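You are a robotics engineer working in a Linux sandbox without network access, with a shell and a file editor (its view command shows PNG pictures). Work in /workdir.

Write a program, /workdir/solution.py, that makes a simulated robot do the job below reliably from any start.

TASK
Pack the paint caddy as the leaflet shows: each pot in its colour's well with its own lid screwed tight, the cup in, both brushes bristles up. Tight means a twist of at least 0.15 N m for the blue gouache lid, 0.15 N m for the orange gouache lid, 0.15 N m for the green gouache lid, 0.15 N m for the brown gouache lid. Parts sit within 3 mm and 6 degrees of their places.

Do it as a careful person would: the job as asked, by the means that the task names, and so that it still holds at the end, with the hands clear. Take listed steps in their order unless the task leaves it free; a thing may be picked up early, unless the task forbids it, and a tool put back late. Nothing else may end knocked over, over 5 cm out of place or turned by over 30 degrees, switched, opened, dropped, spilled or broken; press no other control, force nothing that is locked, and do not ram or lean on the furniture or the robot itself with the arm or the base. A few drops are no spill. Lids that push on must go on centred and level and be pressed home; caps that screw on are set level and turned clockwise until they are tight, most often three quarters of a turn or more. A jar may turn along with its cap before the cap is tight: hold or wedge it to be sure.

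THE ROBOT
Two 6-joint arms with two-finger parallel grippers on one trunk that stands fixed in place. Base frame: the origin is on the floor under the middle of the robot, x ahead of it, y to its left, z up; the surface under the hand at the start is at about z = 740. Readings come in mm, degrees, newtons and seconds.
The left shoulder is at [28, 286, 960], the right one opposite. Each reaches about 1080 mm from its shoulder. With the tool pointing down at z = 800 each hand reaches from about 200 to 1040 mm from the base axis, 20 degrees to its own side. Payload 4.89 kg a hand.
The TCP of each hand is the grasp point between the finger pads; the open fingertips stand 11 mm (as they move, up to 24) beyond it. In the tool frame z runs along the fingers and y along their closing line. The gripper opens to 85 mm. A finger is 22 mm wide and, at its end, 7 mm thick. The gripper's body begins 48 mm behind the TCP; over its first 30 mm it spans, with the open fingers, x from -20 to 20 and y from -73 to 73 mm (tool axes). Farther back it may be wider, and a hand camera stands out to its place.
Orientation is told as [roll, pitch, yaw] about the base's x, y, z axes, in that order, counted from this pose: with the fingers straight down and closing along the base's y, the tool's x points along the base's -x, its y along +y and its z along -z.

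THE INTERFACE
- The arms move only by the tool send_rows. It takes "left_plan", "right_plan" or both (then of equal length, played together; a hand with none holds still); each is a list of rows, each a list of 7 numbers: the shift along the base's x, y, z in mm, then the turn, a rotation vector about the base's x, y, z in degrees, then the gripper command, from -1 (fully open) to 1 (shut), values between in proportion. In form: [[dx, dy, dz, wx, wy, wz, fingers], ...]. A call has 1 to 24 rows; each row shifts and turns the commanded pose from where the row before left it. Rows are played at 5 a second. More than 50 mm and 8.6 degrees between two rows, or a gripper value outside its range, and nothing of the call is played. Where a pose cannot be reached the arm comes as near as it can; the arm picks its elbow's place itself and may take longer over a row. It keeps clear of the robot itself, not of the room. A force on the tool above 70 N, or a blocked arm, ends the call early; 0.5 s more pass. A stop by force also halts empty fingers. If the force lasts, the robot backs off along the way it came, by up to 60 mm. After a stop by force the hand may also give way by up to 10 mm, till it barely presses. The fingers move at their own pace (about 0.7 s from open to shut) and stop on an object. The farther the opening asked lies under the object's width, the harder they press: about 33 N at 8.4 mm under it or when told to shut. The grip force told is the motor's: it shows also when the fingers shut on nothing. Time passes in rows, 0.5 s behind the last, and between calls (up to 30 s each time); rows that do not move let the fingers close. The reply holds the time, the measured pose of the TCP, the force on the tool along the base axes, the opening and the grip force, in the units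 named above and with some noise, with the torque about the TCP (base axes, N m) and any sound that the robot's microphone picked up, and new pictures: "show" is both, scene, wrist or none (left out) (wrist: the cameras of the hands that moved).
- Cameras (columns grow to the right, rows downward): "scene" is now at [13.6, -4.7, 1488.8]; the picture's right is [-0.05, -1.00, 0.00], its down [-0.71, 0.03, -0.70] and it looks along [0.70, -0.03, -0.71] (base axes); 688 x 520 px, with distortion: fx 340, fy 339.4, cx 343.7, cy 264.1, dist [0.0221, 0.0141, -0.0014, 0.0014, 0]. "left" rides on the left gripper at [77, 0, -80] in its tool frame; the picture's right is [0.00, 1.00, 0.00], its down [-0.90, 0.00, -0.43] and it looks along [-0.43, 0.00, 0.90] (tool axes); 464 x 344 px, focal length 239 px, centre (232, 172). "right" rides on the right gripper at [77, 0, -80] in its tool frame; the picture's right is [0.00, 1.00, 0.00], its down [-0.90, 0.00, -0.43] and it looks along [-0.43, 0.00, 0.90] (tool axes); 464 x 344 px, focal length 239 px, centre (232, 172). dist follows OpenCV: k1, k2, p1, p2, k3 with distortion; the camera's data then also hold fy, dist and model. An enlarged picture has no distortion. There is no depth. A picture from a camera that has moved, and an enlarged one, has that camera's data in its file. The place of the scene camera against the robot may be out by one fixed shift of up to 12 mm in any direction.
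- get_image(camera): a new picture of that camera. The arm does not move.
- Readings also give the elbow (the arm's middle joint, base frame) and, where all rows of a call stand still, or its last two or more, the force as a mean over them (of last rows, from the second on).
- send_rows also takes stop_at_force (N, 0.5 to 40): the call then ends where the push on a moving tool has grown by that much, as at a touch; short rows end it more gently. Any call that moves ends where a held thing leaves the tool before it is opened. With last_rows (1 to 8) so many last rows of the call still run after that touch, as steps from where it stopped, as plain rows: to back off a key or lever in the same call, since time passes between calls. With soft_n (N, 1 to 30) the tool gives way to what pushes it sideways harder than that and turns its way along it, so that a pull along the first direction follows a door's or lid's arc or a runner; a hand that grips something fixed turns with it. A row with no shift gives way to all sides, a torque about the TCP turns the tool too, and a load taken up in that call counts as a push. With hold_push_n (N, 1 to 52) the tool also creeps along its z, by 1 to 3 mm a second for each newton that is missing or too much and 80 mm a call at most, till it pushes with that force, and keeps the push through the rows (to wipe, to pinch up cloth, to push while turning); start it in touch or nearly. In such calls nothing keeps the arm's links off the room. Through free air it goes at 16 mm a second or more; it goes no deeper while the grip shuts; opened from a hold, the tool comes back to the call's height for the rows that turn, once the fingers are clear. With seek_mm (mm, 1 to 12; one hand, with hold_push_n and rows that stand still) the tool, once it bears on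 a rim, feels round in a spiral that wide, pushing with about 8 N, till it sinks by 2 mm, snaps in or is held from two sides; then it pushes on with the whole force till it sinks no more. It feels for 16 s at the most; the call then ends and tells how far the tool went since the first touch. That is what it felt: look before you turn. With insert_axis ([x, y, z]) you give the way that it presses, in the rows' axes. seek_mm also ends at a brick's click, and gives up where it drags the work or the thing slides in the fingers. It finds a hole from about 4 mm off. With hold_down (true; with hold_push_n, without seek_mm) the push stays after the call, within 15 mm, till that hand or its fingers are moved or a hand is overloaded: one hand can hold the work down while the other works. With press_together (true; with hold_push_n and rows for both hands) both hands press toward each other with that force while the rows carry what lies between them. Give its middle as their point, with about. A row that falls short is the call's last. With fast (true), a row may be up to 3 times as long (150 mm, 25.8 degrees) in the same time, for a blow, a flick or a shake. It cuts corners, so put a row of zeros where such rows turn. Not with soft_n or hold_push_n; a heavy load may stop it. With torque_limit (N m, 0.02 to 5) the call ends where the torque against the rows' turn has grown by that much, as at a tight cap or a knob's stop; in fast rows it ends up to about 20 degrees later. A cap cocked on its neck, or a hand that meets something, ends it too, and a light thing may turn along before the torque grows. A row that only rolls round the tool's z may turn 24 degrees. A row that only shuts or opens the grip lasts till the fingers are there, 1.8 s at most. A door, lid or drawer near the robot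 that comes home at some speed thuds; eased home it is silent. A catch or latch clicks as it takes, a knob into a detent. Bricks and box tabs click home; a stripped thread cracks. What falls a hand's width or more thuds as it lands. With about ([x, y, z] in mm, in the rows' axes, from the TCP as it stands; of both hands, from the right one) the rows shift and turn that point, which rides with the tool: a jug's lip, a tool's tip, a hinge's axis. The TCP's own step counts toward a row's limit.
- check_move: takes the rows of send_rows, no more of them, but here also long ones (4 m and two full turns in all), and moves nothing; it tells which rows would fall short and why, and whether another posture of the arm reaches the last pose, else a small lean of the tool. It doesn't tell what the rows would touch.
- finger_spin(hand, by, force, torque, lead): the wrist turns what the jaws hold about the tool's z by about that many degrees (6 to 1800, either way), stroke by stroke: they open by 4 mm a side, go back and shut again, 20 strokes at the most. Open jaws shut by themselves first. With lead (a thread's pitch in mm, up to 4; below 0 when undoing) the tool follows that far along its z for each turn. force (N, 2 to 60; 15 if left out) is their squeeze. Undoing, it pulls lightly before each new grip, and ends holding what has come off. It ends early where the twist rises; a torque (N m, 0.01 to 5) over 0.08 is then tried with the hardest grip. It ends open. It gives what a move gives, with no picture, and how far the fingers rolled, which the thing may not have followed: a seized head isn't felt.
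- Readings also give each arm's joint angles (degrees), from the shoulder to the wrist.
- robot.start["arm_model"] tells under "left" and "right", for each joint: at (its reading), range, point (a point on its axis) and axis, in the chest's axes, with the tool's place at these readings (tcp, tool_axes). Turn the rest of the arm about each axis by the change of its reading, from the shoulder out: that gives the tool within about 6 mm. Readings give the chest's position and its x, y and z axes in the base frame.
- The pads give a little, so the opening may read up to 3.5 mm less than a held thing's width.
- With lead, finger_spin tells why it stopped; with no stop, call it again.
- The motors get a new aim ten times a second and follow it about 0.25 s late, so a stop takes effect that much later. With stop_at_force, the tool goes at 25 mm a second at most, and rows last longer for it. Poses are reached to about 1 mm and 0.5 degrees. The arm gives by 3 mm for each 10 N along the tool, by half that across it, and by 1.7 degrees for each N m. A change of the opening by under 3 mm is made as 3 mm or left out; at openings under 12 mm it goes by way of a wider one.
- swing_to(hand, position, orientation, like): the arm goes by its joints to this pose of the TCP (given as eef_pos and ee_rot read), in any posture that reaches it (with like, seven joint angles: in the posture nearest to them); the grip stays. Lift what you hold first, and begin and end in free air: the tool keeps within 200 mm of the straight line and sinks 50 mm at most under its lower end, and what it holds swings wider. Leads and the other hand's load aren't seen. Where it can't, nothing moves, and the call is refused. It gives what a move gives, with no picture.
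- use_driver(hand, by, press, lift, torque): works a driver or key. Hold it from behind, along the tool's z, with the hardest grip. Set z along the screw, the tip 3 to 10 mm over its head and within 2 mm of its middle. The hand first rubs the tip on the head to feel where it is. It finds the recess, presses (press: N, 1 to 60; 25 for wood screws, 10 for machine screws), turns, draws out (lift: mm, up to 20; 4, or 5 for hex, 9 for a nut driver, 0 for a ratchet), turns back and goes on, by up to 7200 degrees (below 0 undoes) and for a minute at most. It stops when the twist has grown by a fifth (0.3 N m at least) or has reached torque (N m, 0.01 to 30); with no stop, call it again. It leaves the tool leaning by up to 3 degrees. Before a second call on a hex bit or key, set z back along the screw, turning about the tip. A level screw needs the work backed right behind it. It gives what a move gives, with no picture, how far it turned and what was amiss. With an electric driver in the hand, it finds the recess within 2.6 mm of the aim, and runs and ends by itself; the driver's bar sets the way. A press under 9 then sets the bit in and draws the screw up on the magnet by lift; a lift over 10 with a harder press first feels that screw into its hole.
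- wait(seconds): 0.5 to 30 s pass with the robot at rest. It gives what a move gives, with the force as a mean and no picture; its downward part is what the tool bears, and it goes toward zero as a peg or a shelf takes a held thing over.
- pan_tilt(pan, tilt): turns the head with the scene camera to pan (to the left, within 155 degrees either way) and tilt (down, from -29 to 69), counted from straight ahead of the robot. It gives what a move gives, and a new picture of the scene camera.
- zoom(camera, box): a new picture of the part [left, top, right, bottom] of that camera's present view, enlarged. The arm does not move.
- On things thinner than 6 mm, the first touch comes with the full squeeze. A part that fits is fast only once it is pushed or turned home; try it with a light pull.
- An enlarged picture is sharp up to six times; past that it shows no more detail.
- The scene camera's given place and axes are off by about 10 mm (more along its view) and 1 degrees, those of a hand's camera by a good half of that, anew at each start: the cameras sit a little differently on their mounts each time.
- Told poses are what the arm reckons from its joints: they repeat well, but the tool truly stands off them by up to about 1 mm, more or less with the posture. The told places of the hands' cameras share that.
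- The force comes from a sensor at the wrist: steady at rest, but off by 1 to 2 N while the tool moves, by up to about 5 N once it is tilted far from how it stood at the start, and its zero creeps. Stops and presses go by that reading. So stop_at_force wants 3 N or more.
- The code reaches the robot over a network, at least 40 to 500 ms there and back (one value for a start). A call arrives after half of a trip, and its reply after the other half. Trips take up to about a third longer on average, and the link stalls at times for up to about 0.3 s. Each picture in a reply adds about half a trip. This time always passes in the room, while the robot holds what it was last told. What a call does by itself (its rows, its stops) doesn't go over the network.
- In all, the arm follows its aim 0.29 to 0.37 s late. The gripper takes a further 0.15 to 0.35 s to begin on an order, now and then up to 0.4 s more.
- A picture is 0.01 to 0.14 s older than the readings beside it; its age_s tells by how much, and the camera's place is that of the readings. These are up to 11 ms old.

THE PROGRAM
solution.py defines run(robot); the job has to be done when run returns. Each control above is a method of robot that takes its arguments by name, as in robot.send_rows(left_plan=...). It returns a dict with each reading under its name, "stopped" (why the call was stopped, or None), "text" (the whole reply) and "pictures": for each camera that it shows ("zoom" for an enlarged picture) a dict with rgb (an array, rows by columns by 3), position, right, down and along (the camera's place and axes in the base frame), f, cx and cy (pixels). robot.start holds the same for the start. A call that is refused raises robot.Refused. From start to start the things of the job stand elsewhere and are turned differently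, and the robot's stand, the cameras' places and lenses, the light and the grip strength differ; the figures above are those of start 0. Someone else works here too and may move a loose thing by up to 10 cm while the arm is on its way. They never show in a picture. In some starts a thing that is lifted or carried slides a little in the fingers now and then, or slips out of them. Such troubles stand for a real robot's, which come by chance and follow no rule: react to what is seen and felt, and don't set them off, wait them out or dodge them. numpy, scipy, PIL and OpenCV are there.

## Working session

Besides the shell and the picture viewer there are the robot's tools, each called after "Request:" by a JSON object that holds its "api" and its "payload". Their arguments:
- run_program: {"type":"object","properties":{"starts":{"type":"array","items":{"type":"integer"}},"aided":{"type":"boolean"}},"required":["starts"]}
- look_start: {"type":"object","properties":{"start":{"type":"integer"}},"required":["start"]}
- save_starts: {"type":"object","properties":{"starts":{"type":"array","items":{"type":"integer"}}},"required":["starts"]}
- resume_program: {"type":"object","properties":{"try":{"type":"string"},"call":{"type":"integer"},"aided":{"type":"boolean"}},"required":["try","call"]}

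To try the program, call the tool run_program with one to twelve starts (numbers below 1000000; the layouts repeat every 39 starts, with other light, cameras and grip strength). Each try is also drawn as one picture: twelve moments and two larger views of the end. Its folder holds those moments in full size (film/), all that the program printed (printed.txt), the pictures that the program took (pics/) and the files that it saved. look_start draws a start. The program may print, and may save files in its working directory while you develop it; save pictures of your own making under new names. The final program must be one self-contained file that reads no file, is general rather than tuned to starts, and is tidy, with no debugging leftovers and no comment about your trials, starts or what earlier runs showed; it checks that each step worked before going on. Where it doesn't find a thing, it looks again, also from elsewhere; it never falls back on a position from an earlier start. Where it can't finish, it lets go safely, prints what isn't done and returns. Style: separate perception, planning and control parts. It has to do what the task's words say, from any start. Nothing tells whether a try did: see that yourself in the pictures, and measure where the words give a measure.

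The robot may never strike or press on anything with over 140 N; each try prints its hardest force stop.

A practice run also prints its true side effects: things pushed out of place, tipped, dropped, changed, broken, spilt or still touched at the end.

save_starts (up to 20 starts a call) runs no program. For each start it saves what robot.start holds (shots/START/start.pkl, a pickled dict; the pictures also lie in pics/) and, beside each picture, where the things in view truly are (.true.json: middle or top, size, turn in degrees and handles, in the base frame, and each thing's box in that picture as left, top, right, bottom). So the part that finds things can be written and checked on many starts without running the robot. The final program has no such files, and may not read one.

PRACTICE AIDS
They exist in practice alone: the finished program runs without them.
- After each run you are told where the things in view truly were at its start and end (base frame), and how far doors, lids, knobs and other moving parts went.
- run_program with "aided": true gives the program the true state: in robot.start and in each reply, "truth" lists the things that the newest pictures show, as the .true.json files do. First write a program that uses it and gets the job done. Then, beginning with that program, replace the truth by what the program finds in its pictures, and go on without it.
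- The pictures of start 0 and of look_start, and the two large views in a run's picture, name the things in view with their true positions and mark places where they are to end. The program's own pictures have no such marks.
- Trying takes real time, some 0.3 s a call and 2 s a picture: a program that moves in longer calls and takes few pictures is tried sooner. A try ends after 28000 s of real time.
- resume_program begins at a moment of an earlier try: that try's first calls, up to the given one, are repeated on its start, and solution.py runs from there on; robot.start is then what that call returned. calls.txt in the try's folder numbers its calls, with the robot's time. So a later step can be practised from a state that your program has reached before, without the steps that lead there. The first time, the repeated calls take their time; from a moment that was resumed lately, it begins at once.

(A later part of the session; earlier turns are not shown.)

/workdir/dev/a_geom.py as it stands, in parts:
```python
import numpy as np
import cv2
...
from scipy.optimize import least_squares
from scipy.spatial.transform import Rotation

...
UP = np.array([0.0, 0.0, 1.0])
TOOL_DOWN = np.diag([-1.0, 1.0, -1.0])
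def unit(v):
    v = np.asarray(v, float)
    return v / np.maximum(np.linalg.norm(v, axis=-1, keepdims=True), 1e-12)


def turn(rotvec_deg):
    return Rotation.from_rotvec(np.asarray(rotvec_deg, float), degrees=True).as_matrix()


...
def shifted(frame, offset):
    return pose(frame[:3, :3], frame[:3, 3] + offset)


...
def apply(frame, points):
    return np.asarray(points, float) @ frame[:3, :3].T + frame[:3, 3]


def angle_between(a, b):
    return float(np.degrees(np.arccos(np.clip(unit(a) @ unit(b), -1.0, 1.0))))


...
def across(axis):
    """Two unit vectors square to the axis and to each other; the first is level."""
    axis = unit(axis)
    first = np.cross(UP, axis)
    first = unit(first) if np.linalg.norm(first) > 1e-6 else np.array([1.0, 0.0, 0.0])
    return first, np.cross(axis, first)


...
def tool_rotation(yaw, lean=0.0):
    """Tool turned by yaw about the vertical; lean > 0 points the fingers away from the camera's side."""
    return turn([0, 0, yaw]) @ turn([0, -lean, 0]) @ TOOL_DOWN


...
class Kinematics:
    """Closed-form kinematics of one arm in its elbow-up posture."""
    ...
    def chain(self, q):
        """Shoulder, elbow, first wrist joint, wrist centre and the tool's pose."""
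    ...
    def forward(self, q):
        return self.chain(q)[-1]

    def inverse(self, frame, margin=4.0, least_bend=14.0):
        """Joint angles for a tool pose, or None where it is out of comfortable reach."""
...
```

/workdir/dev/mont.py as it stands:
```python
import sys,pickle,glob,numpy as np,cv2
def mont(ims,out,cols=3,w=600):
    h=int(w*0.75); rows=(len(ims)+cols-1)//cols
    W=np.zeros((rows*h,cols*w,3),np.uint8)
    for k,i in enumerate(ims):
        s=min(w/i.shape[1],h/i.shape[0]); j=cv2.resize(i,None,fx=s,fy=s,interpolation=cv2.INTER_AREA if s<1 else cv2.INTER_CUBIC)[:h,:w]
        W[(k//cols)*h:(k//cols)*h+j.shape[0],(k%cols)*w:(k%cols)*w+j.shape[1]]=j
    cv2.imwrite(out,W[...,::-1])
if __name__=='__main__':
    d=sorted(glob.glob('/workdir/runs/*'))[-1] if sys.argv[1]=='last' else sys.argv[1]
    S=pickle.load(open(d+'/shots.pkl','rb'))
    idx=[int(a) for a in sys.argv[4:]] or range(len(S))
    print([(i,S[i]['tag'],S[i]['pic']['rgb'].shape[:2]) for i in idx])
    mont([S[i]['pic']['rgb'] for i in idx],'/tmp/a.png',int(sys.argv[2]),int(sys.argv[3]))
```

View /tmp/a.png

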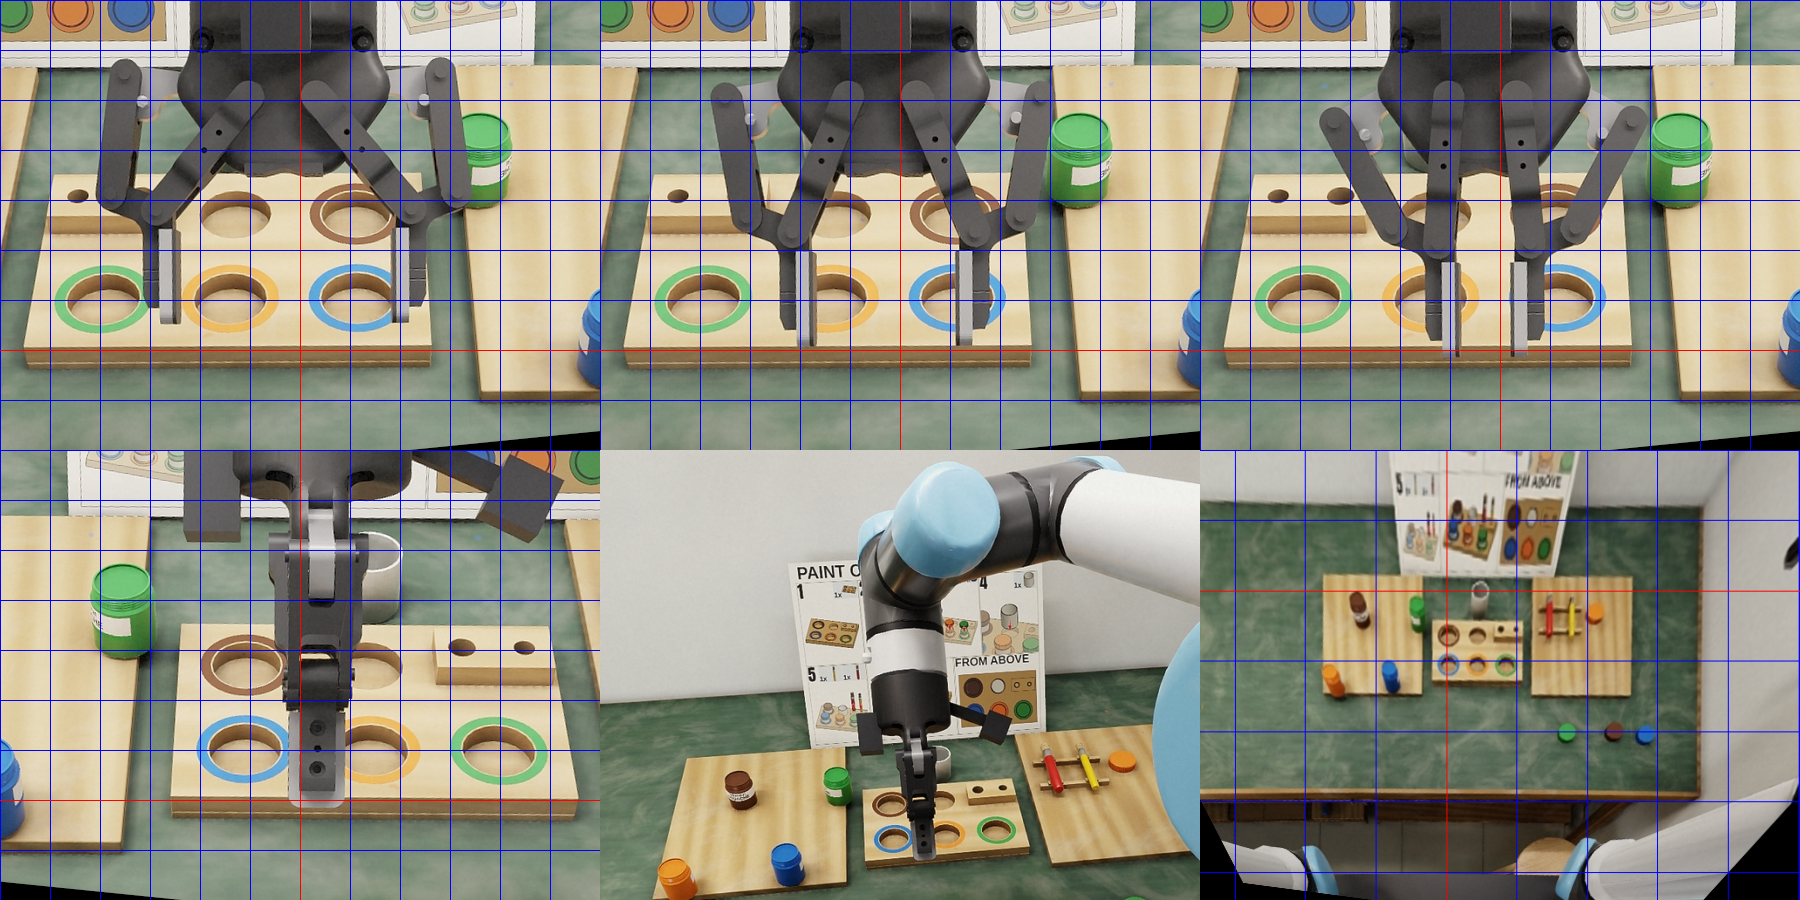

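```bash
cd /workdir; cat > dev/b_model.py <<'E'


# ======================================================================================
# Model of the things
# ======================================================================================

TABLE_Z = 740.0
BOARD_SIZE = (320.0, 270.0, 12.0)
COLOURS = ("brown", "blue", "orange", "green")

# The caddy's frame: origin under its middle, x along its front row of wells, y to the back row.
CADDY_SIZE = (244.0, 160.0, 18.0)
WELL_FLOOR = 6.0
RING_RADII = (23.5, 30.0)
WELLS = {"blue": (-78.0, -39.0), "orange": (0.0, -39.0), "green": (78.0, -39.0),
         "brown": (-78.0, 39.0), "cup": (0.0, 39.0)}
BLOCK_MIDDLE, BLOCK_SIZE = (82.0, 39.0), (74.0, 38.0, 36.0)
HOLES = {"thick brush": (62.0, 39.0), "thin brush": (101.0, 39.0)}


class Shape:
    """A solid of revolution: (radius, height from its middle) pairs, from foot to top."""

    def __init__(self, kind, profile):
        self.kind, self.profile = kind, np.array(profile, float)
        self.radius = float(self.profile[:, 0].max())
        self.half = float(self.profile[:, 1].max())


POT = Shape("pot", [(21.0, -25.0), (21.0, 13.0), (19.0, 25.0)])
LID = Shape("lid", [(23.0, -6.5), (23.0, 6.5)])
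CUP = Shape("cup", [(22.0, -23.0), (22.0, 23.0)])
THICK_BRUSH = Shape("brush", [(8.0, -58.0), (8.0, 58.0)])
THIN_BRUSH = Shape("brush", [(6.0, -58.0), (6.0, 58.0)])

PARTS = {**{c + " pot": (POT, c) for c in COLOURS}, **{c + " lid": (LID, c) for c in COLOURS},
         "cup": (CUP, "white"), "thick brush": (THICK_BRUSH, "red"), "thin brush": (THIN_BRUSH, "yellow")}


class Thing:
    """A part at a pose; its axis points to its mouth, top or bristles."""

    def __init__(self, name, centre, axis):
        self.name, self.centre, self.axis = name, np.array(centre, float), unit(axis)
        self.shape, self.colour = PARTS[name]

    def moved(self, frame):
        return Thing(self.name, apply(frame, self.centre), frame[:3, :3] @ self.axis)

    @property
    def tilt(self):
        return angle_between(self.axis, UP)

    @property
    def lowest(self):
        radii, heights = self.shape.profile.T
        sine = np.hypot(self.axis[0], self.axis[1])
        return float(self.centre[2] + (heights * self.axis[2] - radii * sine).min())

    def circle(self, radius, height, count):
        first, second = across(self.axis)
        angles = np.linspace(0.0, 2 * np.pi, count, endpoint=False)[:, None]
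        return self.centre + height * self.axis + radius * (np.cos(angles) * first + np.sin(angles) * second)

    def surface(self, count=12):
        return np.vstack([self.circle(r, h, count) for r, h in self.shape.profile])

    def distance(self, points):
        offset = points - self.centre
        along = offset @ self.axis
        radial = np.sqrt(np.maximum((offset ** 2).sum(-1) - along ** 2, 0.0)) - self.shape.radius
        return outside_distance(np.stack([radial, np.abs(along) - self.shape.half], -1))


class Box:
    """An upright box that stands on the origin of its frame."""

    def __init__(self, frame, size):
        self.frame, self.size = frame, np.array(size, float)
        self.top = float(frame[2, 3] + size[2])

    def local(self, points):
        return (np.asarray(points, float) - self.frame[:3, 3]) @ self.frame[:3, :3]

    def distance(self, points):
        return outside_distance(np.abs(self.local(points) - [0, 0, self.size[2] / 2]) - self.size / 2)

    def edge_distance(self, point):
        """Level distance from the outline; below zero inside it."""
        return float(outside_distance(np.abs(self.local(point)[:2]) - self.size[:2] / 2))


def outside_distance(excess):
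    return np.linalg.norm(np.maximum(excess, 0.0), axis=-1) + np.minimum(excess.max(-1), 0.0)


def level_frame(x, y, yaw, z=TABLE_Z):
    return pose(turn([0, 0, yaw]), [x, y, z])


def yaw_of(frame):
    return float(np.degrees(np.arctan2(frame[1, 0], frame[0, 0])))


class World:
    """What is known of the table: the parts, the caddy, the boards and the walls."""

    def __init__(self):
        self.things, self.caddy, self.boards, self.rack = {}, None, [], []
        self.far_wall, self.right_wall, self.front_edge = np.inf, -np.inf, -np.inf

    def place(self, name):
        """The part as it is to sit in the caddy."""
        shape, colour = PARTS[name]
        spot = HOLES[name] if shape.kind == "brush" else WELLS["cup" if shape is CUP else colour]
        height = WELL_FLOOR + (2 * POT.half - LID_SINK if shape is LID else shape.half)
        return Thing(name, apply(self.caddy, [*spot, height]), UP)

    def boxes(self):
        block = self.caddy @ level_frame(*BLOCK_MIDDLE, 0.0, 0.0)
        return self.boards + self.rack + [Box(self.caddy, CADDY_SIZE), Box(block, BLOCK_SIZE)]

    def level_at(self, point):
        return max([TABLE_Z] + [b.top for b in self.boards + [Box(self.caddy, CADDY_SIZE)]
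                                if b.edge_distance(point) < 0.0])

    def clearance(self, points, radii, ignore=(), above=-np.inf):
        """Least gap between the balls and all solids whose top is higher than `above`."""
        gap = np.minimum(self.far_wall - points[:, 0], points[:, 1] - self.right_wall)
        if above < TABLE_Z:
            gap = np.minimum(gap, points[:, 2] - TABLE_Z)
        least = float((gap - radii).min())
        low = points[:, 2] - radii < TABLE_Z + 160.0
        if not low.any():
            return least
        points, radii = points[low], radii[low]
        lower, upper = points.min(0) - 130.0, points.max(0) + 130.0
        solids = [b for b in self.boxes() if b.top > above]
        solids += [t for n, t in self.things.items()
                   if n not in ignore and np.all(t.centre > lower) and np.all(t.centre < upper)]
        return min([least] + [float((solid.distance(points) - radii).min()) for solid in solids])


LID_SINK = 3.0
E
cat > dev/d_plan.py <<'E'


# ======================================================================================
# Planning
# ======================================================================================

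FULL_OPENING = 85.0
PAD_HALF_WIDTH, PAD_LENGTH = 11.0, 37.5
SAFE_Z = TABLE_Z + 74.0
PARK = {"left": (520.0, 430.0, 1130.0), "right": (520.0, -480.0, 1130.0)}


def fingertip(opening):
    """How far the fingertips stand beyond the TCP; they move on an arc."""
    return float(np.sqrt(57.5 ** 2 - (opening / 2 - 5.5) ** 2) - 33.0)


@lru_cache(maxsize=None)
def gripper_balls(opening):
    """Balls (centres in the tool frame, radii) that cover the gripper and its camera."""
    tip, face = fingertip(opening), opening / 2
    balls = []
    for side in (-1.0, 1.0):
        balls += [(x, side * (face + y), tip - z, 0.0) for x in (-11, 0, 11) for y in (0.5, 7.5) for z in (0, 12, 24, 36)]
        balls += [(x, side * (face + 14), tip - z, 0.0) for x in (-8, 0, 8) for z in (6, 18, 30)]
        balls += [(x, side * (face + y), tip - 49, 12.0) for x in (-9, 9) for y in (9, 24)]
        balls += [(x, side * (face + 24 + share * (38 - face)), tip - 49 - share * (tip + 36), 14.0)
                  for x in (-4, 4) for share in (0.35, 0.7, 1.0)]
        balls += [(0, side * 22, z, 25.0) for z in (-72, -92)]
    balls += [(0, 0, z, 44.0) for z in (-120, -150, -185, -215)]
    balls += [(80, 0, -98, 28.0), (50, 0, -116, 20.0), (-44, 0, -96, 24.0), (-44, 0, -120, 24.0)]
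    balls = np.array(balls, float)
    return balls[:, :3], balls[:, 3]


def lowest_point(frame, opening, load=None):
    centres, radii = gripper_balls(round(opening))
    lowest = float((apply(frame, centres)[:, 2] - radii).min())
    return min(lowest, load.moved(frame).lowest) if load else lowest


class Planner:
    """Finds reachable, clear poses and ways for one arm."""

    def __init__(self, kinematics, world):
        self.kin, self.world = kinematics, world

    def body(self, q, opening, load=None):
        _, elbow, wrist, centre, frame = self.kin.chain(q)
        centres, radii = gripper_balls(round(opening))
        link = unit(np.cross(frame[:3, 2], np.cross(UP, wrist - self.kin.base)))
        knee = centre - self.kin.link * link
        arm = [centre - 15.0 * frame[:3, 2], (centre + knee) / 2, knee - 15.0 * link, (knee + wrist) / 2, wrist]
        arm += [wrist + share * (elbow - wrist) for share in (0.15, 0.3, 0.5)]
        points, sizes = [apply(frame, centres), arm], [radii, np.full(len(arm), 58.0)]
        if load:
            points.append(load.moved(frame).surface())
            sizes.append(np.zeros(len(points[-1])))
        return np.vstack(points), np.concatenate(sizes)

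    def clearance(self, frames, opening, load=None, **options):
        """Least gap along the poses, or None where one is out of reach."""
        joints = [self.kin.inverse(frame) for frame in frames]
        if any(q is None for q in joints) or np.abs(np.diff(joints, axis=0)).max(initial=0.0) > 60.0:
            return None
        bodies = [self.body(q, opening, load) for q in joints]
        return self.world.clearance(np.vstack([b[0] for b in bodies]), np.concatenate([b[1] for b in bodies]), **options)

    def raised(self, frame, height, opening, load):
        """The pose with its lowest point lifted to that height, drawn in where the reach asks for it."""
        rise = height - lowest_point(frame, opening, load)
        if rise <= 0.5:
            return frame
        inward = unit((self.kin.base - frame[:3, 3]) * [1, 1, 0])
        for pull in np.arange(0.0, rise + 1.0, 6.0):
            candidate = shifted(frame, rise * UP + pull * inward)
            if self.kin.inverse(candidate) is not None:
                return candidate
        return None

    def route(self, start, goal, opening, load=None):
        """Poses from start to goal: up, across by the joints, and down."""
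        ignore = (load.name,) if load else ()
        best, best_gap = None, -np.inf
        for height in SAFE_Z + np.array([0.0, 25.0, 60.0, 100.0, 160.0]):
            ends = [self.raised(frame, height, opening, load) for frame in (start, goal)]
            if ends[0] is None or ends[1] is None:
                continue
            joints = [self.kin.inverse(frame, margin=-1.0, least_bend=0.0) for frame in ends]
            if joints[0] is None or joints[1] is None:
                continue
            count = int(np.abs(joints[1] - joints[0]).max() / 2.0) + 2
            way = np.linspace(joints[0], joints[1], count)
            frames = [self.kin.forward(q) for q in way]
            sag = max(SAFE_Z - 3.0 - min(lowest_point(f, opening, load) for f in frames), 0.0)
            gap = min(self.world.clearance(*self.body(q, opening, load), ignore=ignore) for q in way) - sag
            if gap > best_gap + 1.0:
                best, best_gap = [ends[0]] + frames[1:-1] + [ends[1], goal], gap
            if gap >= 10.0 and sag == 0.0:
                break
        return best if best_gap > 2.0 else None

    def viewpoint(self, target, distance, yaw, lean=0.0, opening=FULL_OPENING, spread=40):
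        """A clear pose, as near to that yaw and lean as may be, whose camera looks at the target."""
        options = [(abs(dy) + 1.5 * abs(dl), yaw + dy, lean + dl)
                   for dy in range(-spread, spread + 1, 10) for dl in range(0, 50, 5)]
        for _, y, l in sorted(options):
            rotation = tool_rotation(y, l)
            seen_at = HAND_CAMERA[:3, 3] + distance * HAND_CAMERA[:3, 2]
            frame = pose(rotation, target - rotation @ seen_at)
            gap = self.clearance([frame], opening)
            if gap is not None and gap > 12.0 and lowest_point(frame, opening) >= SAFE_Z - 3.0:
                return frame
        return None
E
cat > dev/e_ctl.py <<'E'


# ======================================================================================
# Control
# ======================================================================================

class Trouble(Exception):
    """A step did not go as planned; the job looks again and tries anew."""


class Arm:
    """Moves one hand and keeps its latest readings."""

    def __init__(self, robot, readings, side, world):
        self.robot, self.readings, self.side = robot, readings, side
        self.kin = Kinematics(robot.start, side)
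        self.planner = Planner(self.kin, world)
        self.fingers = self.command_for(self.opening)
        self.load = None

    @staticmethod
    def command_for(opening):
        return float(np.clip(1.0 - 2.0 * opening / FULL_OPENING, -1.0, 1.0))

    def read(self, what):
        return self.readings[self.side + "_" + what]

    @property
    def pose(self):
        rotation = Rotation.from_euler("xyz", self.read("ee_rot"), degrees=True).as_matrix()
        return pose(rotation @ TOOL_DOWN, self.read("eef_pos"))

    @property
    def opening(self):
        return float(self.read("width"))

    @property
    def force(self):
        return np.array(self.read("ft_force"), float)

    def play(self, rows, **options):
        """Sends rows of [shift, turn] or [shift, turn, fingers]; tells why they were stopped, if they were."""
        rows = [[float(v) for v in row] + [self.fingers] * (7 - len(row)) for row in rows]
        for first in range(0, len(rows), 24):
            reply = self.robot.send_rows(**{self.side + "_plan": rows[first:first + 24]}, **options)
            self.readings.update(reply)
            if reply["stopped"]:
                return reply["stopped"]
        return None

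    def rest(self, seconds=0.5):
        self.readings.update(self.robot.wait(seconds=seconds))

    def rows_through(self, frames, step, turn_step=8.0):
        """Evenly paced rows from the present pose through the poses."""
        frames = [self.pose] + list(frames)
        turns = Rotation.from_matrix([f[:3, :3] for f in frames])
        places = np.array([f[:3, 3] for f in frames])
        cost = np.maximum(np.linalg.norm(np.diff(places, axis=0), axis=1) / step,
                          np.degrees((turns[1:] * turns[:-1].inv()).magnitude()) / turn_step)
        ticks = np.concatenate([[0.0], np.cumsum(cost + 1e-6)])
        times = np.linspace(0.0, ticks[-1], int(np.ceil(ticks[-1])) + 1)
        turns = Slerp(ticks, turns)(times)
        places = np.column_stack([np.interp(times, ticks, column) for column in places.T])
        return np.hstack([np.diff(places, axis=0), (turns[1:] * turns[:-1].inv()).as_rotvec(degrees=True)]).tolist()

    def move(self, frames, step=40.0, settle=1, **options):
        return self.play(self.rows_through(frames, step) + [[0.0] * 6] * settle, **options)

    def travel(self, goal, opening=None):
        """Goes to a pose in free air, clear of everything known."""
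        if opening is not None:
            self.fingers = self.command_for(opening)
        way = self.planner.route(self.pose, goal, max(self.opening, opening or 0.0), self.load)
        if way is None:
            raise Trouble("no clear way for the %s hand" % self.side)
        stopped = self.move(way, step=32.0 if self.load else 44.0, settle=2)
        if stopped or np.linalg.norm(self.pose[:3, 3] - goal[:3, 3]) > 5.0:
            raise Trouble("the %s hand did not arrive: %s" % (self.side, stopped))

    def park(self):
        goal = pose(TOOL_DOWN, PARK[self.side])
        if np.linalg.norm(self.pose[:3, 3] - goal[:3, 3]) > 10.0:
            self.travel(goal)
E
sed -i 's/^import numpy as np/from functools import lru_cache\n\nimport numpy as np/; s/import Rotation$/import Rotation, Slerp/' dev/a_geom.py
cat > dev/c0_cam.py <<'E'


# ======================================================================================
# Perception: cameras
# ======================================================================================

HAND_CAMERA = pose(np.column_stack([[0.0, 1.0, 0.0], unit([-0.9026, 0.0, -0.4305]), unit([-0.4305, 0.0, 0.9026])]),
                   [77.0, 0.0, -80.0])


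class Camera:
    """One camera, with the correction of its told pose (a pose in the camera's own frame)."""

    def __init__(self, name, picture):
        self.name, self.error = name, np.eye(4)
        self.whole = View(self, picture)


class View:
    """A picture with the camera's pose and lens."""

    def __init__(self, camera, picture):
        self.camera, self.rgb = camera, np.asarray(picture["rgb"])
        left, _, right = np.linalg.svd(np.column_stack([picture["right"], picture["down"], picture["along"]]))
        self.told = pose(left @ right, picture["position"])
        self.focal = np.array([picture["f"], picture.get("fy", picture["f"])], float)
        self.centre = np.array([picture["cx"], picture["cy"]], float)
        self.dist = np.array(picture["dist"], float) if picture.get("dist") is not None else None
        self.size = np.array(self.rgb.shape[1::-1], float)

    @property
    def frame(self):
        return self.told @ self.camera.error

    def project(self, points, frame=None):
        """Pixel places; the picture's top left corner is (0, 0)."""
        frame = self.frame if frame is None else frame
        local = (np.asarray(points, float) - frame[:3, 3]) @ frame[:3, :3]
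        plane = local[..., :2] / np.maximum(local[..., 2:], 1e-3)
        if self.dist is not None:
            k1, k2, p1, p2, k3 = self.dist
            x, y = plane[..., 0], plane[..., 1]
            square = np.minimum(x * x + y * y, 4.0)
            gain = 1 + square * (k1 + square * (k2 + square * k3))
            plane = np.stack([x * gain + 2 * p1 * x * y + p2 * (square + 2 * x * x),
                              y * gain + p1 * (square + 2 * y * y) + 2 * p2 * x * y], -1)
        return self.centre + self.focal * plane

    def on_level(self, pixels, z):
        """Where the rays of these pixels meet a level plane (for pictures without distortion)."""
        plane = (np.asarray(pixels, float) - self.centre) / self.focal
        frame = self.frame
        rays = np.concatenate([plane, np.ones(plane.shape[:-1] + (1,))], -1) @ frame[:3, :3].T
        return frame[:3, 3] + rays * (z - frame[2, 3]) / np.minimum(rays[..., 2:], -1e-3)

    def scale(self, point):
        """Pixels for each millimetre at that point."""
        frame = self.frame
        return float(self.focal[0] / max((point - frame[:3, 3]) @ frame[:3, 2], 1.0))

    def inside(self, pixels, margin=1.0):
        return np.all((pixels >= margin) & (pixels <= self.size - margin), axis=-1)


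class Eyes:
    """Takes pictures, whole or enlarged round given points."""

    def __init__(self, robot, readings):
        self.robot, self.readings = robot, readings
        self.cameras = {name: Camera(name, picture) for name, picture in robot.start["pictures"].items()}

    def aim_head(self, pan, tilt):
        camera = self.cameras["scene"]
        camera.whole = View(camera, self.robot.pan_tilt(pan=pan, tilt=tilt)["pictures"]["scene"])

    def whole(self, name):
        return View(self.cameras[name], self.robot.get_image(camera=name)["pictures"][name])

    def close_up(self, name, points, tool=None):
        camera = self.cameras[name]
        lens = camera.whole
        pixels = lens.project(points, None if tool is None else tool @ HAND_CAMERA @ camera.error)
        lower, upper = pixels.min(0), pixels.max(0)
        size = lens.size * np.clip(((upper - lower) / lens.size).max(), 1 / 6, 1.0)
        corner = np.clip((lower + upper - size) / 2, 0.0, lens.size - size)
        box = [int(round(v)) for v in (*corner, *(corner + size))]
        return View(camera, self.robot.zoom(camera=name, box=box)["pictures"]["zoom"])


def cube(centre, half):
    return np.asarray(centre, float) + np.array(
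        [[x, y, z] for x in (-1, 1) for y in (-1, 1) for z in (-1, 1)], float) * half
E
cat > dev/collect.py <<'E'

import pickle
def tname(n): return n.replace(' gouache','').replace(' stencil','').replace('white brush ','')
def run(robot):
    readings=dict(robot.start); W=World(); eyes=Eyes(robot,readings); log=[]
    zoom0,img0=robot.zoom,robot.get_image
    arms={s:Arm(robot,readings,s,W) for s in ('left','right')}
    class Tap:
        def __getattr__(s,k): return getattr(robot,k)
        def zoom(s,**k):
            r=robot.zoom(**k); log.append(dict(tag=s.tag,cam=k['camera'],pic=r['pictures']['zoom'],truth=r['truth'],state={a:b for a,b in readings.items() if a not in('pictures','truth','arm_model')})); return r
        def get_image(s,**k):
            r=robot.get_image(**k); log.append(dict(tag=s.tag,cam=k['camera'],pic=r['pictures'][k['camera']],truth=r['truth'],state={a:b for a,b in readings.items() if a not in('pictures','truth','arm_model')})); return r
    tap=Tap(); eyes.robot=tap
    T={t['name']:t for t in robot.start['truth']}; c=T['wooden paint caddy']; W.caddy=level_frame(*c['centre'][:2],c['yaw'])
    try:
        for a in arms.values(): a.park()
        eyes.aim_head(-8,44); tap.tag='whole'; eyes.whole('scene'); T.update({t['name']:t for t in log[-1]['truth']})
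        C=W.caddy[:3,3]; W.far_wall=C[0]+250
        for n,t in T.items():
            if tname(n) in PARTS: W.things[tname(n)]=Thing(tname(n),t['centre'],UP if t['tilt']<45 else [1,0,0])
        tap.tag='tile'
        eyes.close_up('scene',cube(C+[-30,225,0],[320,270,0])); eyes.close_up('scene',cube(C+[-30,-330,0],[320,300,0]))
        tap.tag='caddy'; eyes.close_up('scene',cube(C,[100,140,20]))
        for n,t in W.things.items():
            if n=='thin brush': continue
            tap.tag=n; eyes.close_up('scene',cube(t.centre,50))
        for side,a in arms.items():
            for yaw,dist,lean in ((-70,250,0),(70,250,0),(0,300,25)):
                f=a.planner.viewpoint(C+[0,0,18],dist,yaw,lean)
                if f is None: print('no view',side,yaw); continue
                a.travel(f); tap.tag='calib'; eyes.whole(side)
            for n,t in W.things.items():
                if n=='thin brush' or (t.centre[1]>-20)!=(side=='left'): continue
                az=np.degrees(np.arctan2(*(t.centre-a.kin.base)[[1,0]]))
                f=a.planner.viewpoint(t.centre,195,az+np.random.uniform(-40,40),opening=70)
                if f is None: print('no view',side,n); continue
                a.travel(f,opening=70); tap.tag=n; eyes.close_up(side,cube(t.centre,70 if 'brush' in n else 42),a.pose)
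            a.park()
    finally:
        pickle.dump(log,open('shots.pkl','wb')); pickle.dump(robot.start,open('start.pkl','wb'))
E
cat dev/a_geom.py dev/b_model.py dev/c0_cam.py dev/d_plan.py dev/e_ctl.py dev/collect.py > solution.py; python3 -c "import solution"
```

```text
(no output)
```

Request:
{"api": "run_program", "payload": {"starts": [2,11], "aided": true}}

```text
start 2: the program ran to its end; ended at 62 s after 51 calls; force stops 0; side effects: none; picture: runs/010_start2/film.png
truly, at the start (base frame, mm): wooden paint caddy middle [875.0, -75.0, 758.0], turned -90.0 degrees; blue gouache pot middle [699.0, 289.0, 761.0], turned 87.0 degrees; orange gouache pot middle [854.0, 292.0, 777.0], turned -25.0 degrees; green gouache pot middle [731.0, 151.0, 765.0], turned 149.0 degrees; brown gouache pot middle [957.0, 216.0, 777.0], turned -177.0 degrees; white brush cup middle [999.0, -72.0, 763.0], turned -52.0 degrees; thick stencil brush middle [963.0, -265.0, 770.0], turned -90.0 degrees; thin stencil brush middle [963.0, -325.0, 768.0], turned -90.0 degrees; blue gouache lid middle [700.0, -134.0, 746.0], turned -55.0 degrees; orange gouache lid middle [767.0, -346.0, 758.0], turned -180.0 degrees; green gouache lid middle [685.0, -371.0, 746.0], turned -127.0 degrees; brown gouache lid middle [1002.0, -175.0, 746.0], turned 23.0 degrees; lid ware board middle [925.0, -360.0, 753.0], turned -90.0 degrees; paint pot ware board middle [913.0, 210.0, 746.0], turned -90.0 degrees
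truly, at the end (base frame, mm): wooden paint caddy middle [875.0, -75.0, 758.0], turned -90.0 degrees; blue gouache pot middle [699.0, 289.0, 761.0], turned 87.0 degrees; orange gouache pot middle [854.0, 292.0, 777.0], turned -25.0 degrees; green gouache pot middle [731.0, 151.0, 765.0], turned 149.0 degrees; brown gouache pot middle [957.0, 216.0, 777.0], turned -177.0 degrees; white brush cup middle [999.0, -72.0, 763.0], turned -52.0 degrees; thick stencil brush middle [963.0, -265.0, 770.0], turned -90.0 degrees; thin stencil brush middle [963.0, -325.0, 768.0], turned -90.0 degrees; blue gouache lid middle [700.0, -134.0, 746.0], turned -55.0 degrees; orange gouache lid middle [767.0, -346.0, 758.0], turned -180.0 degrees; green gouache lid middle [685.0, -371.0, 746.0], turned -127.0 degrees; brown gouache lid middle [1002.0, -175.0, 746.0], turned 23.0 degrees

start 11: the program crashed; ended at 65 s after 49 calls; force stops 0; side effects: none; picture: runs/010_start11/film.png
truly, at the start (base frame, mm): wooden paint caddy middle [663.0, -65.0, 758.0], turned -91.0 degrees; blue gouache pot middle [518.0, 116.0, 765.0], turned 151.0 degrees; orange gouache pot middle [713.0, 121.0, 777.0], turned -49.0 degrees; green gouache pot middle [782.0, 268.0, 777.0], turned 17.0 degrees; brown gouache pot middle [589.0, 283.0, 777.0], turned 36.0 degrees; white brush cup middle [832.0, 16.0, 762.0], turned 2.0 degrees; thick stencil brush middle [763.0, -265.0, 770.0], turned -90.0 degrees; thin stencil brush middle [763.0, -325.0, 768.0], turned -90.0 degrees; blue gouache lid middle [794.0, -378.0, 758.0], turned 44.0 degrees; orange gouache lid middle [836.0, -136.0, 746.0], turned 97.0 degrees; green gouache lid middle [841.0, -32.0, 746.0],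 turned 59.0 degrees; brown gouache lid middle [640.0, -575.0, 746.0], turned -4.0 degrees; lid ware board middle [725.0, -360.0, 753.0], turned -90.0 degrees; paint pot ware board middle [725.0, 210.0, 746.0], turned -90.0 degrees
truly, at the end (base frame, mm): wooden paint caddy middle [663.0, -65.0, 758.0], turned -91.0 degrees; blue gouache pot middle [518.0, 116.0, 765.0], turned 151.0 degrees; orange gouache pot middle [713.0, 121.0, 777.0], turned -49.0 degrees; green gouache pot middle [782.0, 268.0, 777.0], turned 17.0 degrees; brown gouache pot middle [589.0, 283.0, 777.0], turned 36.0 degrees; white brush cup middle [832.0, 16.0, 762.0], turned 2.0 degrees; thick stencil brush middle [763.0, -265.0, 770.0], turned -90.0 degrees; thin stencil brush middle [763.0, -325.0, 768.0], turned -90.0 degrees; blue gouache lid middle [794.0, -378.0, 758.0], turned 44.0 degrees; orange gouache lid middle [836.0, -136.0, 746.0], turned 97.0 degrees; green gouache lid middle [841.0, -32.0, 746.0], turned 59.0 degrees; brown gouache lid middle [640.0, -575.0, 746.0], turned -4.0 degrees; lid ware board middle [725.0, -360.0, 753.0], turned -90.0 degrees
Traceback (most recent call last):
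  File "solution.py", line 622, in run
    a.travel(f,opening=70); tap.tag=n; eyes.close_up(side,cube(t.centre,70 if 'brush' in n else 42),a.pose)
    ~~~~~~~~^^^^^^^^^^^^^^
  File "solution.py", line 579, in travel
    raise Trouble("the %s hand did not arrive: %s" % (self.side, stopped))
<run_path>.Trouble: the right hand did not arrive: stopped in row 16 (right hand): the arm was blocked; the commanded pose is now the measured one
```

```bash
cd /workdir; python3 dev/mont.py last 6 310
```

```text
[(0, 'whole', (520, 688)), (1, 'tile', (516, 688)), (2, 'tile', (516, 688)), (3, 'caddy', (516, 688)), (4, 'blue pot', (516, 688)), (5, 'orange pot', (516, 688)), (6, 'green pot', (516, 688)), (7, 'brown pot', (516, 688)), (8, 'cup', (516, 688)), (9, 'thick brush', (516, 688)), (10, 'blue lid', (516, 688)), (11, 'orange lid', (516, 688)), (12, 'green lid', (516, 688)), (13, 'brown lid', (516, 688)), (14, 'calib', (344, 464)), (15, 'calib', (344, 464)), (16, 'calib', (344, 464)), (17, 'blue pot', (344, 464)), (18, 'orange pot', (344, 464)), (19, 'green pot', (344, 464)), (20, 'brown pot', (344, 464)), (21, 'calib', (344, 464)), (22, 'calib', (344, 464)), (23, 'calib', (344, 464)), (24, 'cup', (344, 464)), (25, 'thick brush', (344, 464)), (26, 'blue lid', (344, 464)), (27, 'orange lid', (344, 464)), (28, 'green lid', (344, 464)), (29, 'brown lid', (344, 464))]
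```

View /tmp/a.png

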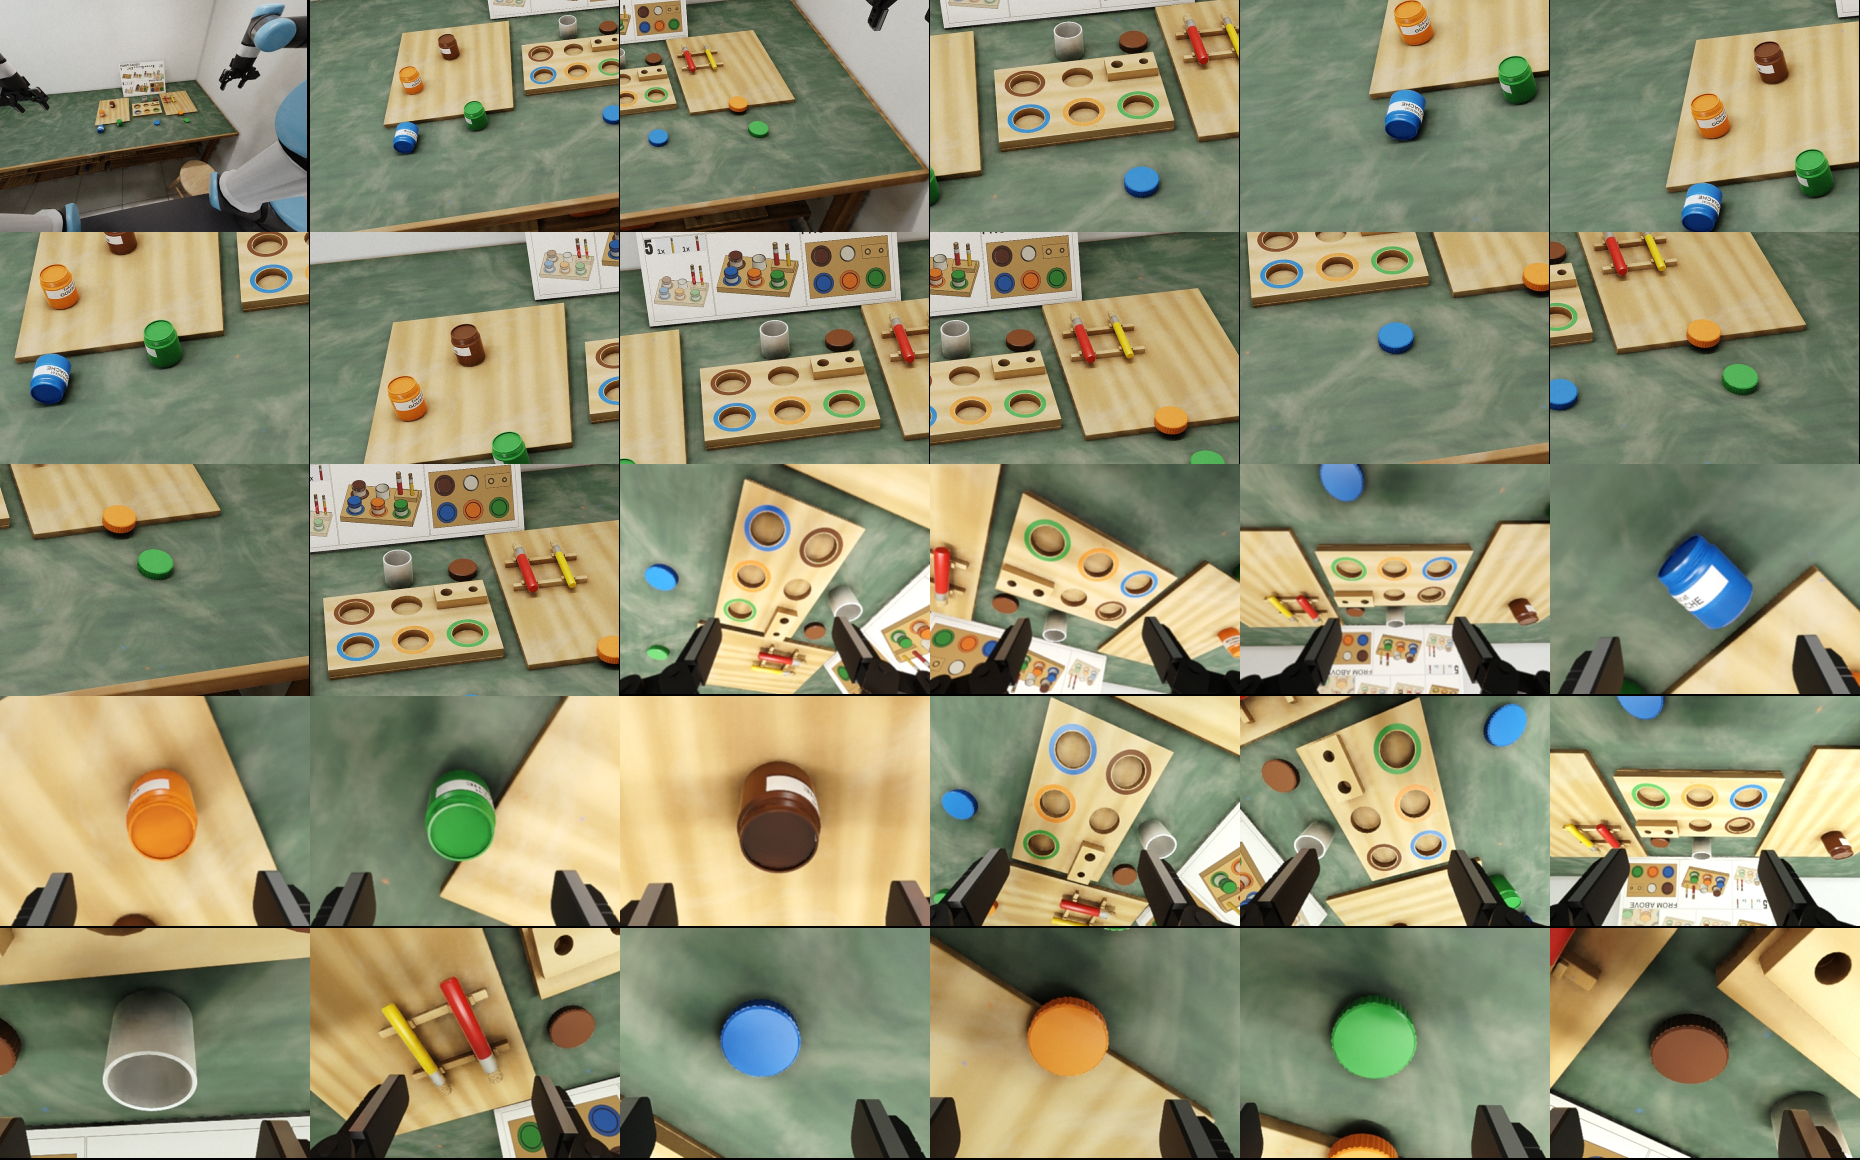

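```bash
cd /workdir; ls runs/010_start11/film; python3 -c "
import sys; sys.path.insert(0,'dev')
from mont import mont
import cv2,glob,pickle
fs=sorted(glob.glob('runs/010_start11/film/*'))
S=pickle.load(open('runs/010_start11/shots.pkl','rb'))
mont([cv2.imread(fs[-1])[...,::-1]]+[s['pic']['rgb'] for s in S if s['tag']=='cup'],'/tmp/a.png',3,500)
"
```

```text
00_0s.png
01_6s.png
02_6s.png
03_14s.png
04_19s.png
05_24s.png
06_32s.png
07_39s.png
08_48s.png
09_54s.png
10_61s.png
11_65s.png
```

View /tmp/a.png

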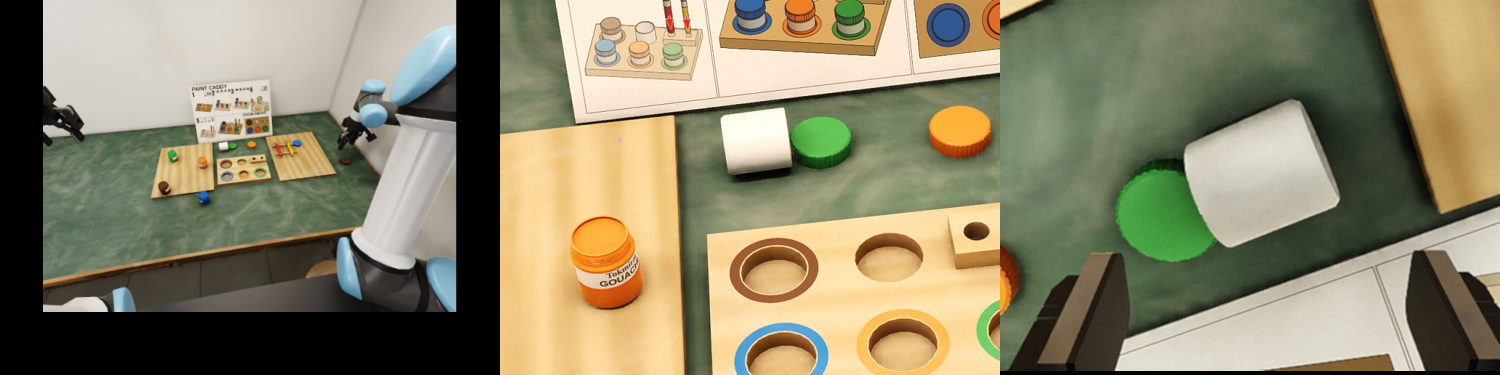

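```bash
cd /workdir; sed -i 's/W.far_wall=C\[0\]+250/W.far_wall=C[0]+250; W.right_wall=T.get("thick stencil brush")["centre"][1]-425/' dev/collect.py
python3 - <<'E'
s=open('/workdir/dev/d_plan.py').read()
s=s.replace("points, sizes = [apply(frame, centres), arm], [radii, np.full(len(arm), 58.0)]","points, sizes = [apply(frame, centres), arm], [radii, [58.0, 50.0, 58.0, 50.0, 68.0, 52.0, 52.0, 52.0]]")
open('/workdir/dev/d_plan.py','w').write(s)
s=open('/workdir/dev/collect.py').read()
s=s.replace("""                if f is None: print('no view',side,n); continue""","""                if f is None: f=a.planner.viewpoint(t.centre,195,-100,opening=70)
                if f is None: print('no view',side,n); continue""")
open('/workdir/dev/collect.py','w').write(s)
E
cat dev/a_geom.py dev/b_model.py dev/c0_cam.py dev/d_plan.py dev/e_ctl.py dev/collect.py > solution.py; python3 -c "import solution"
```

```text
(no output)
```

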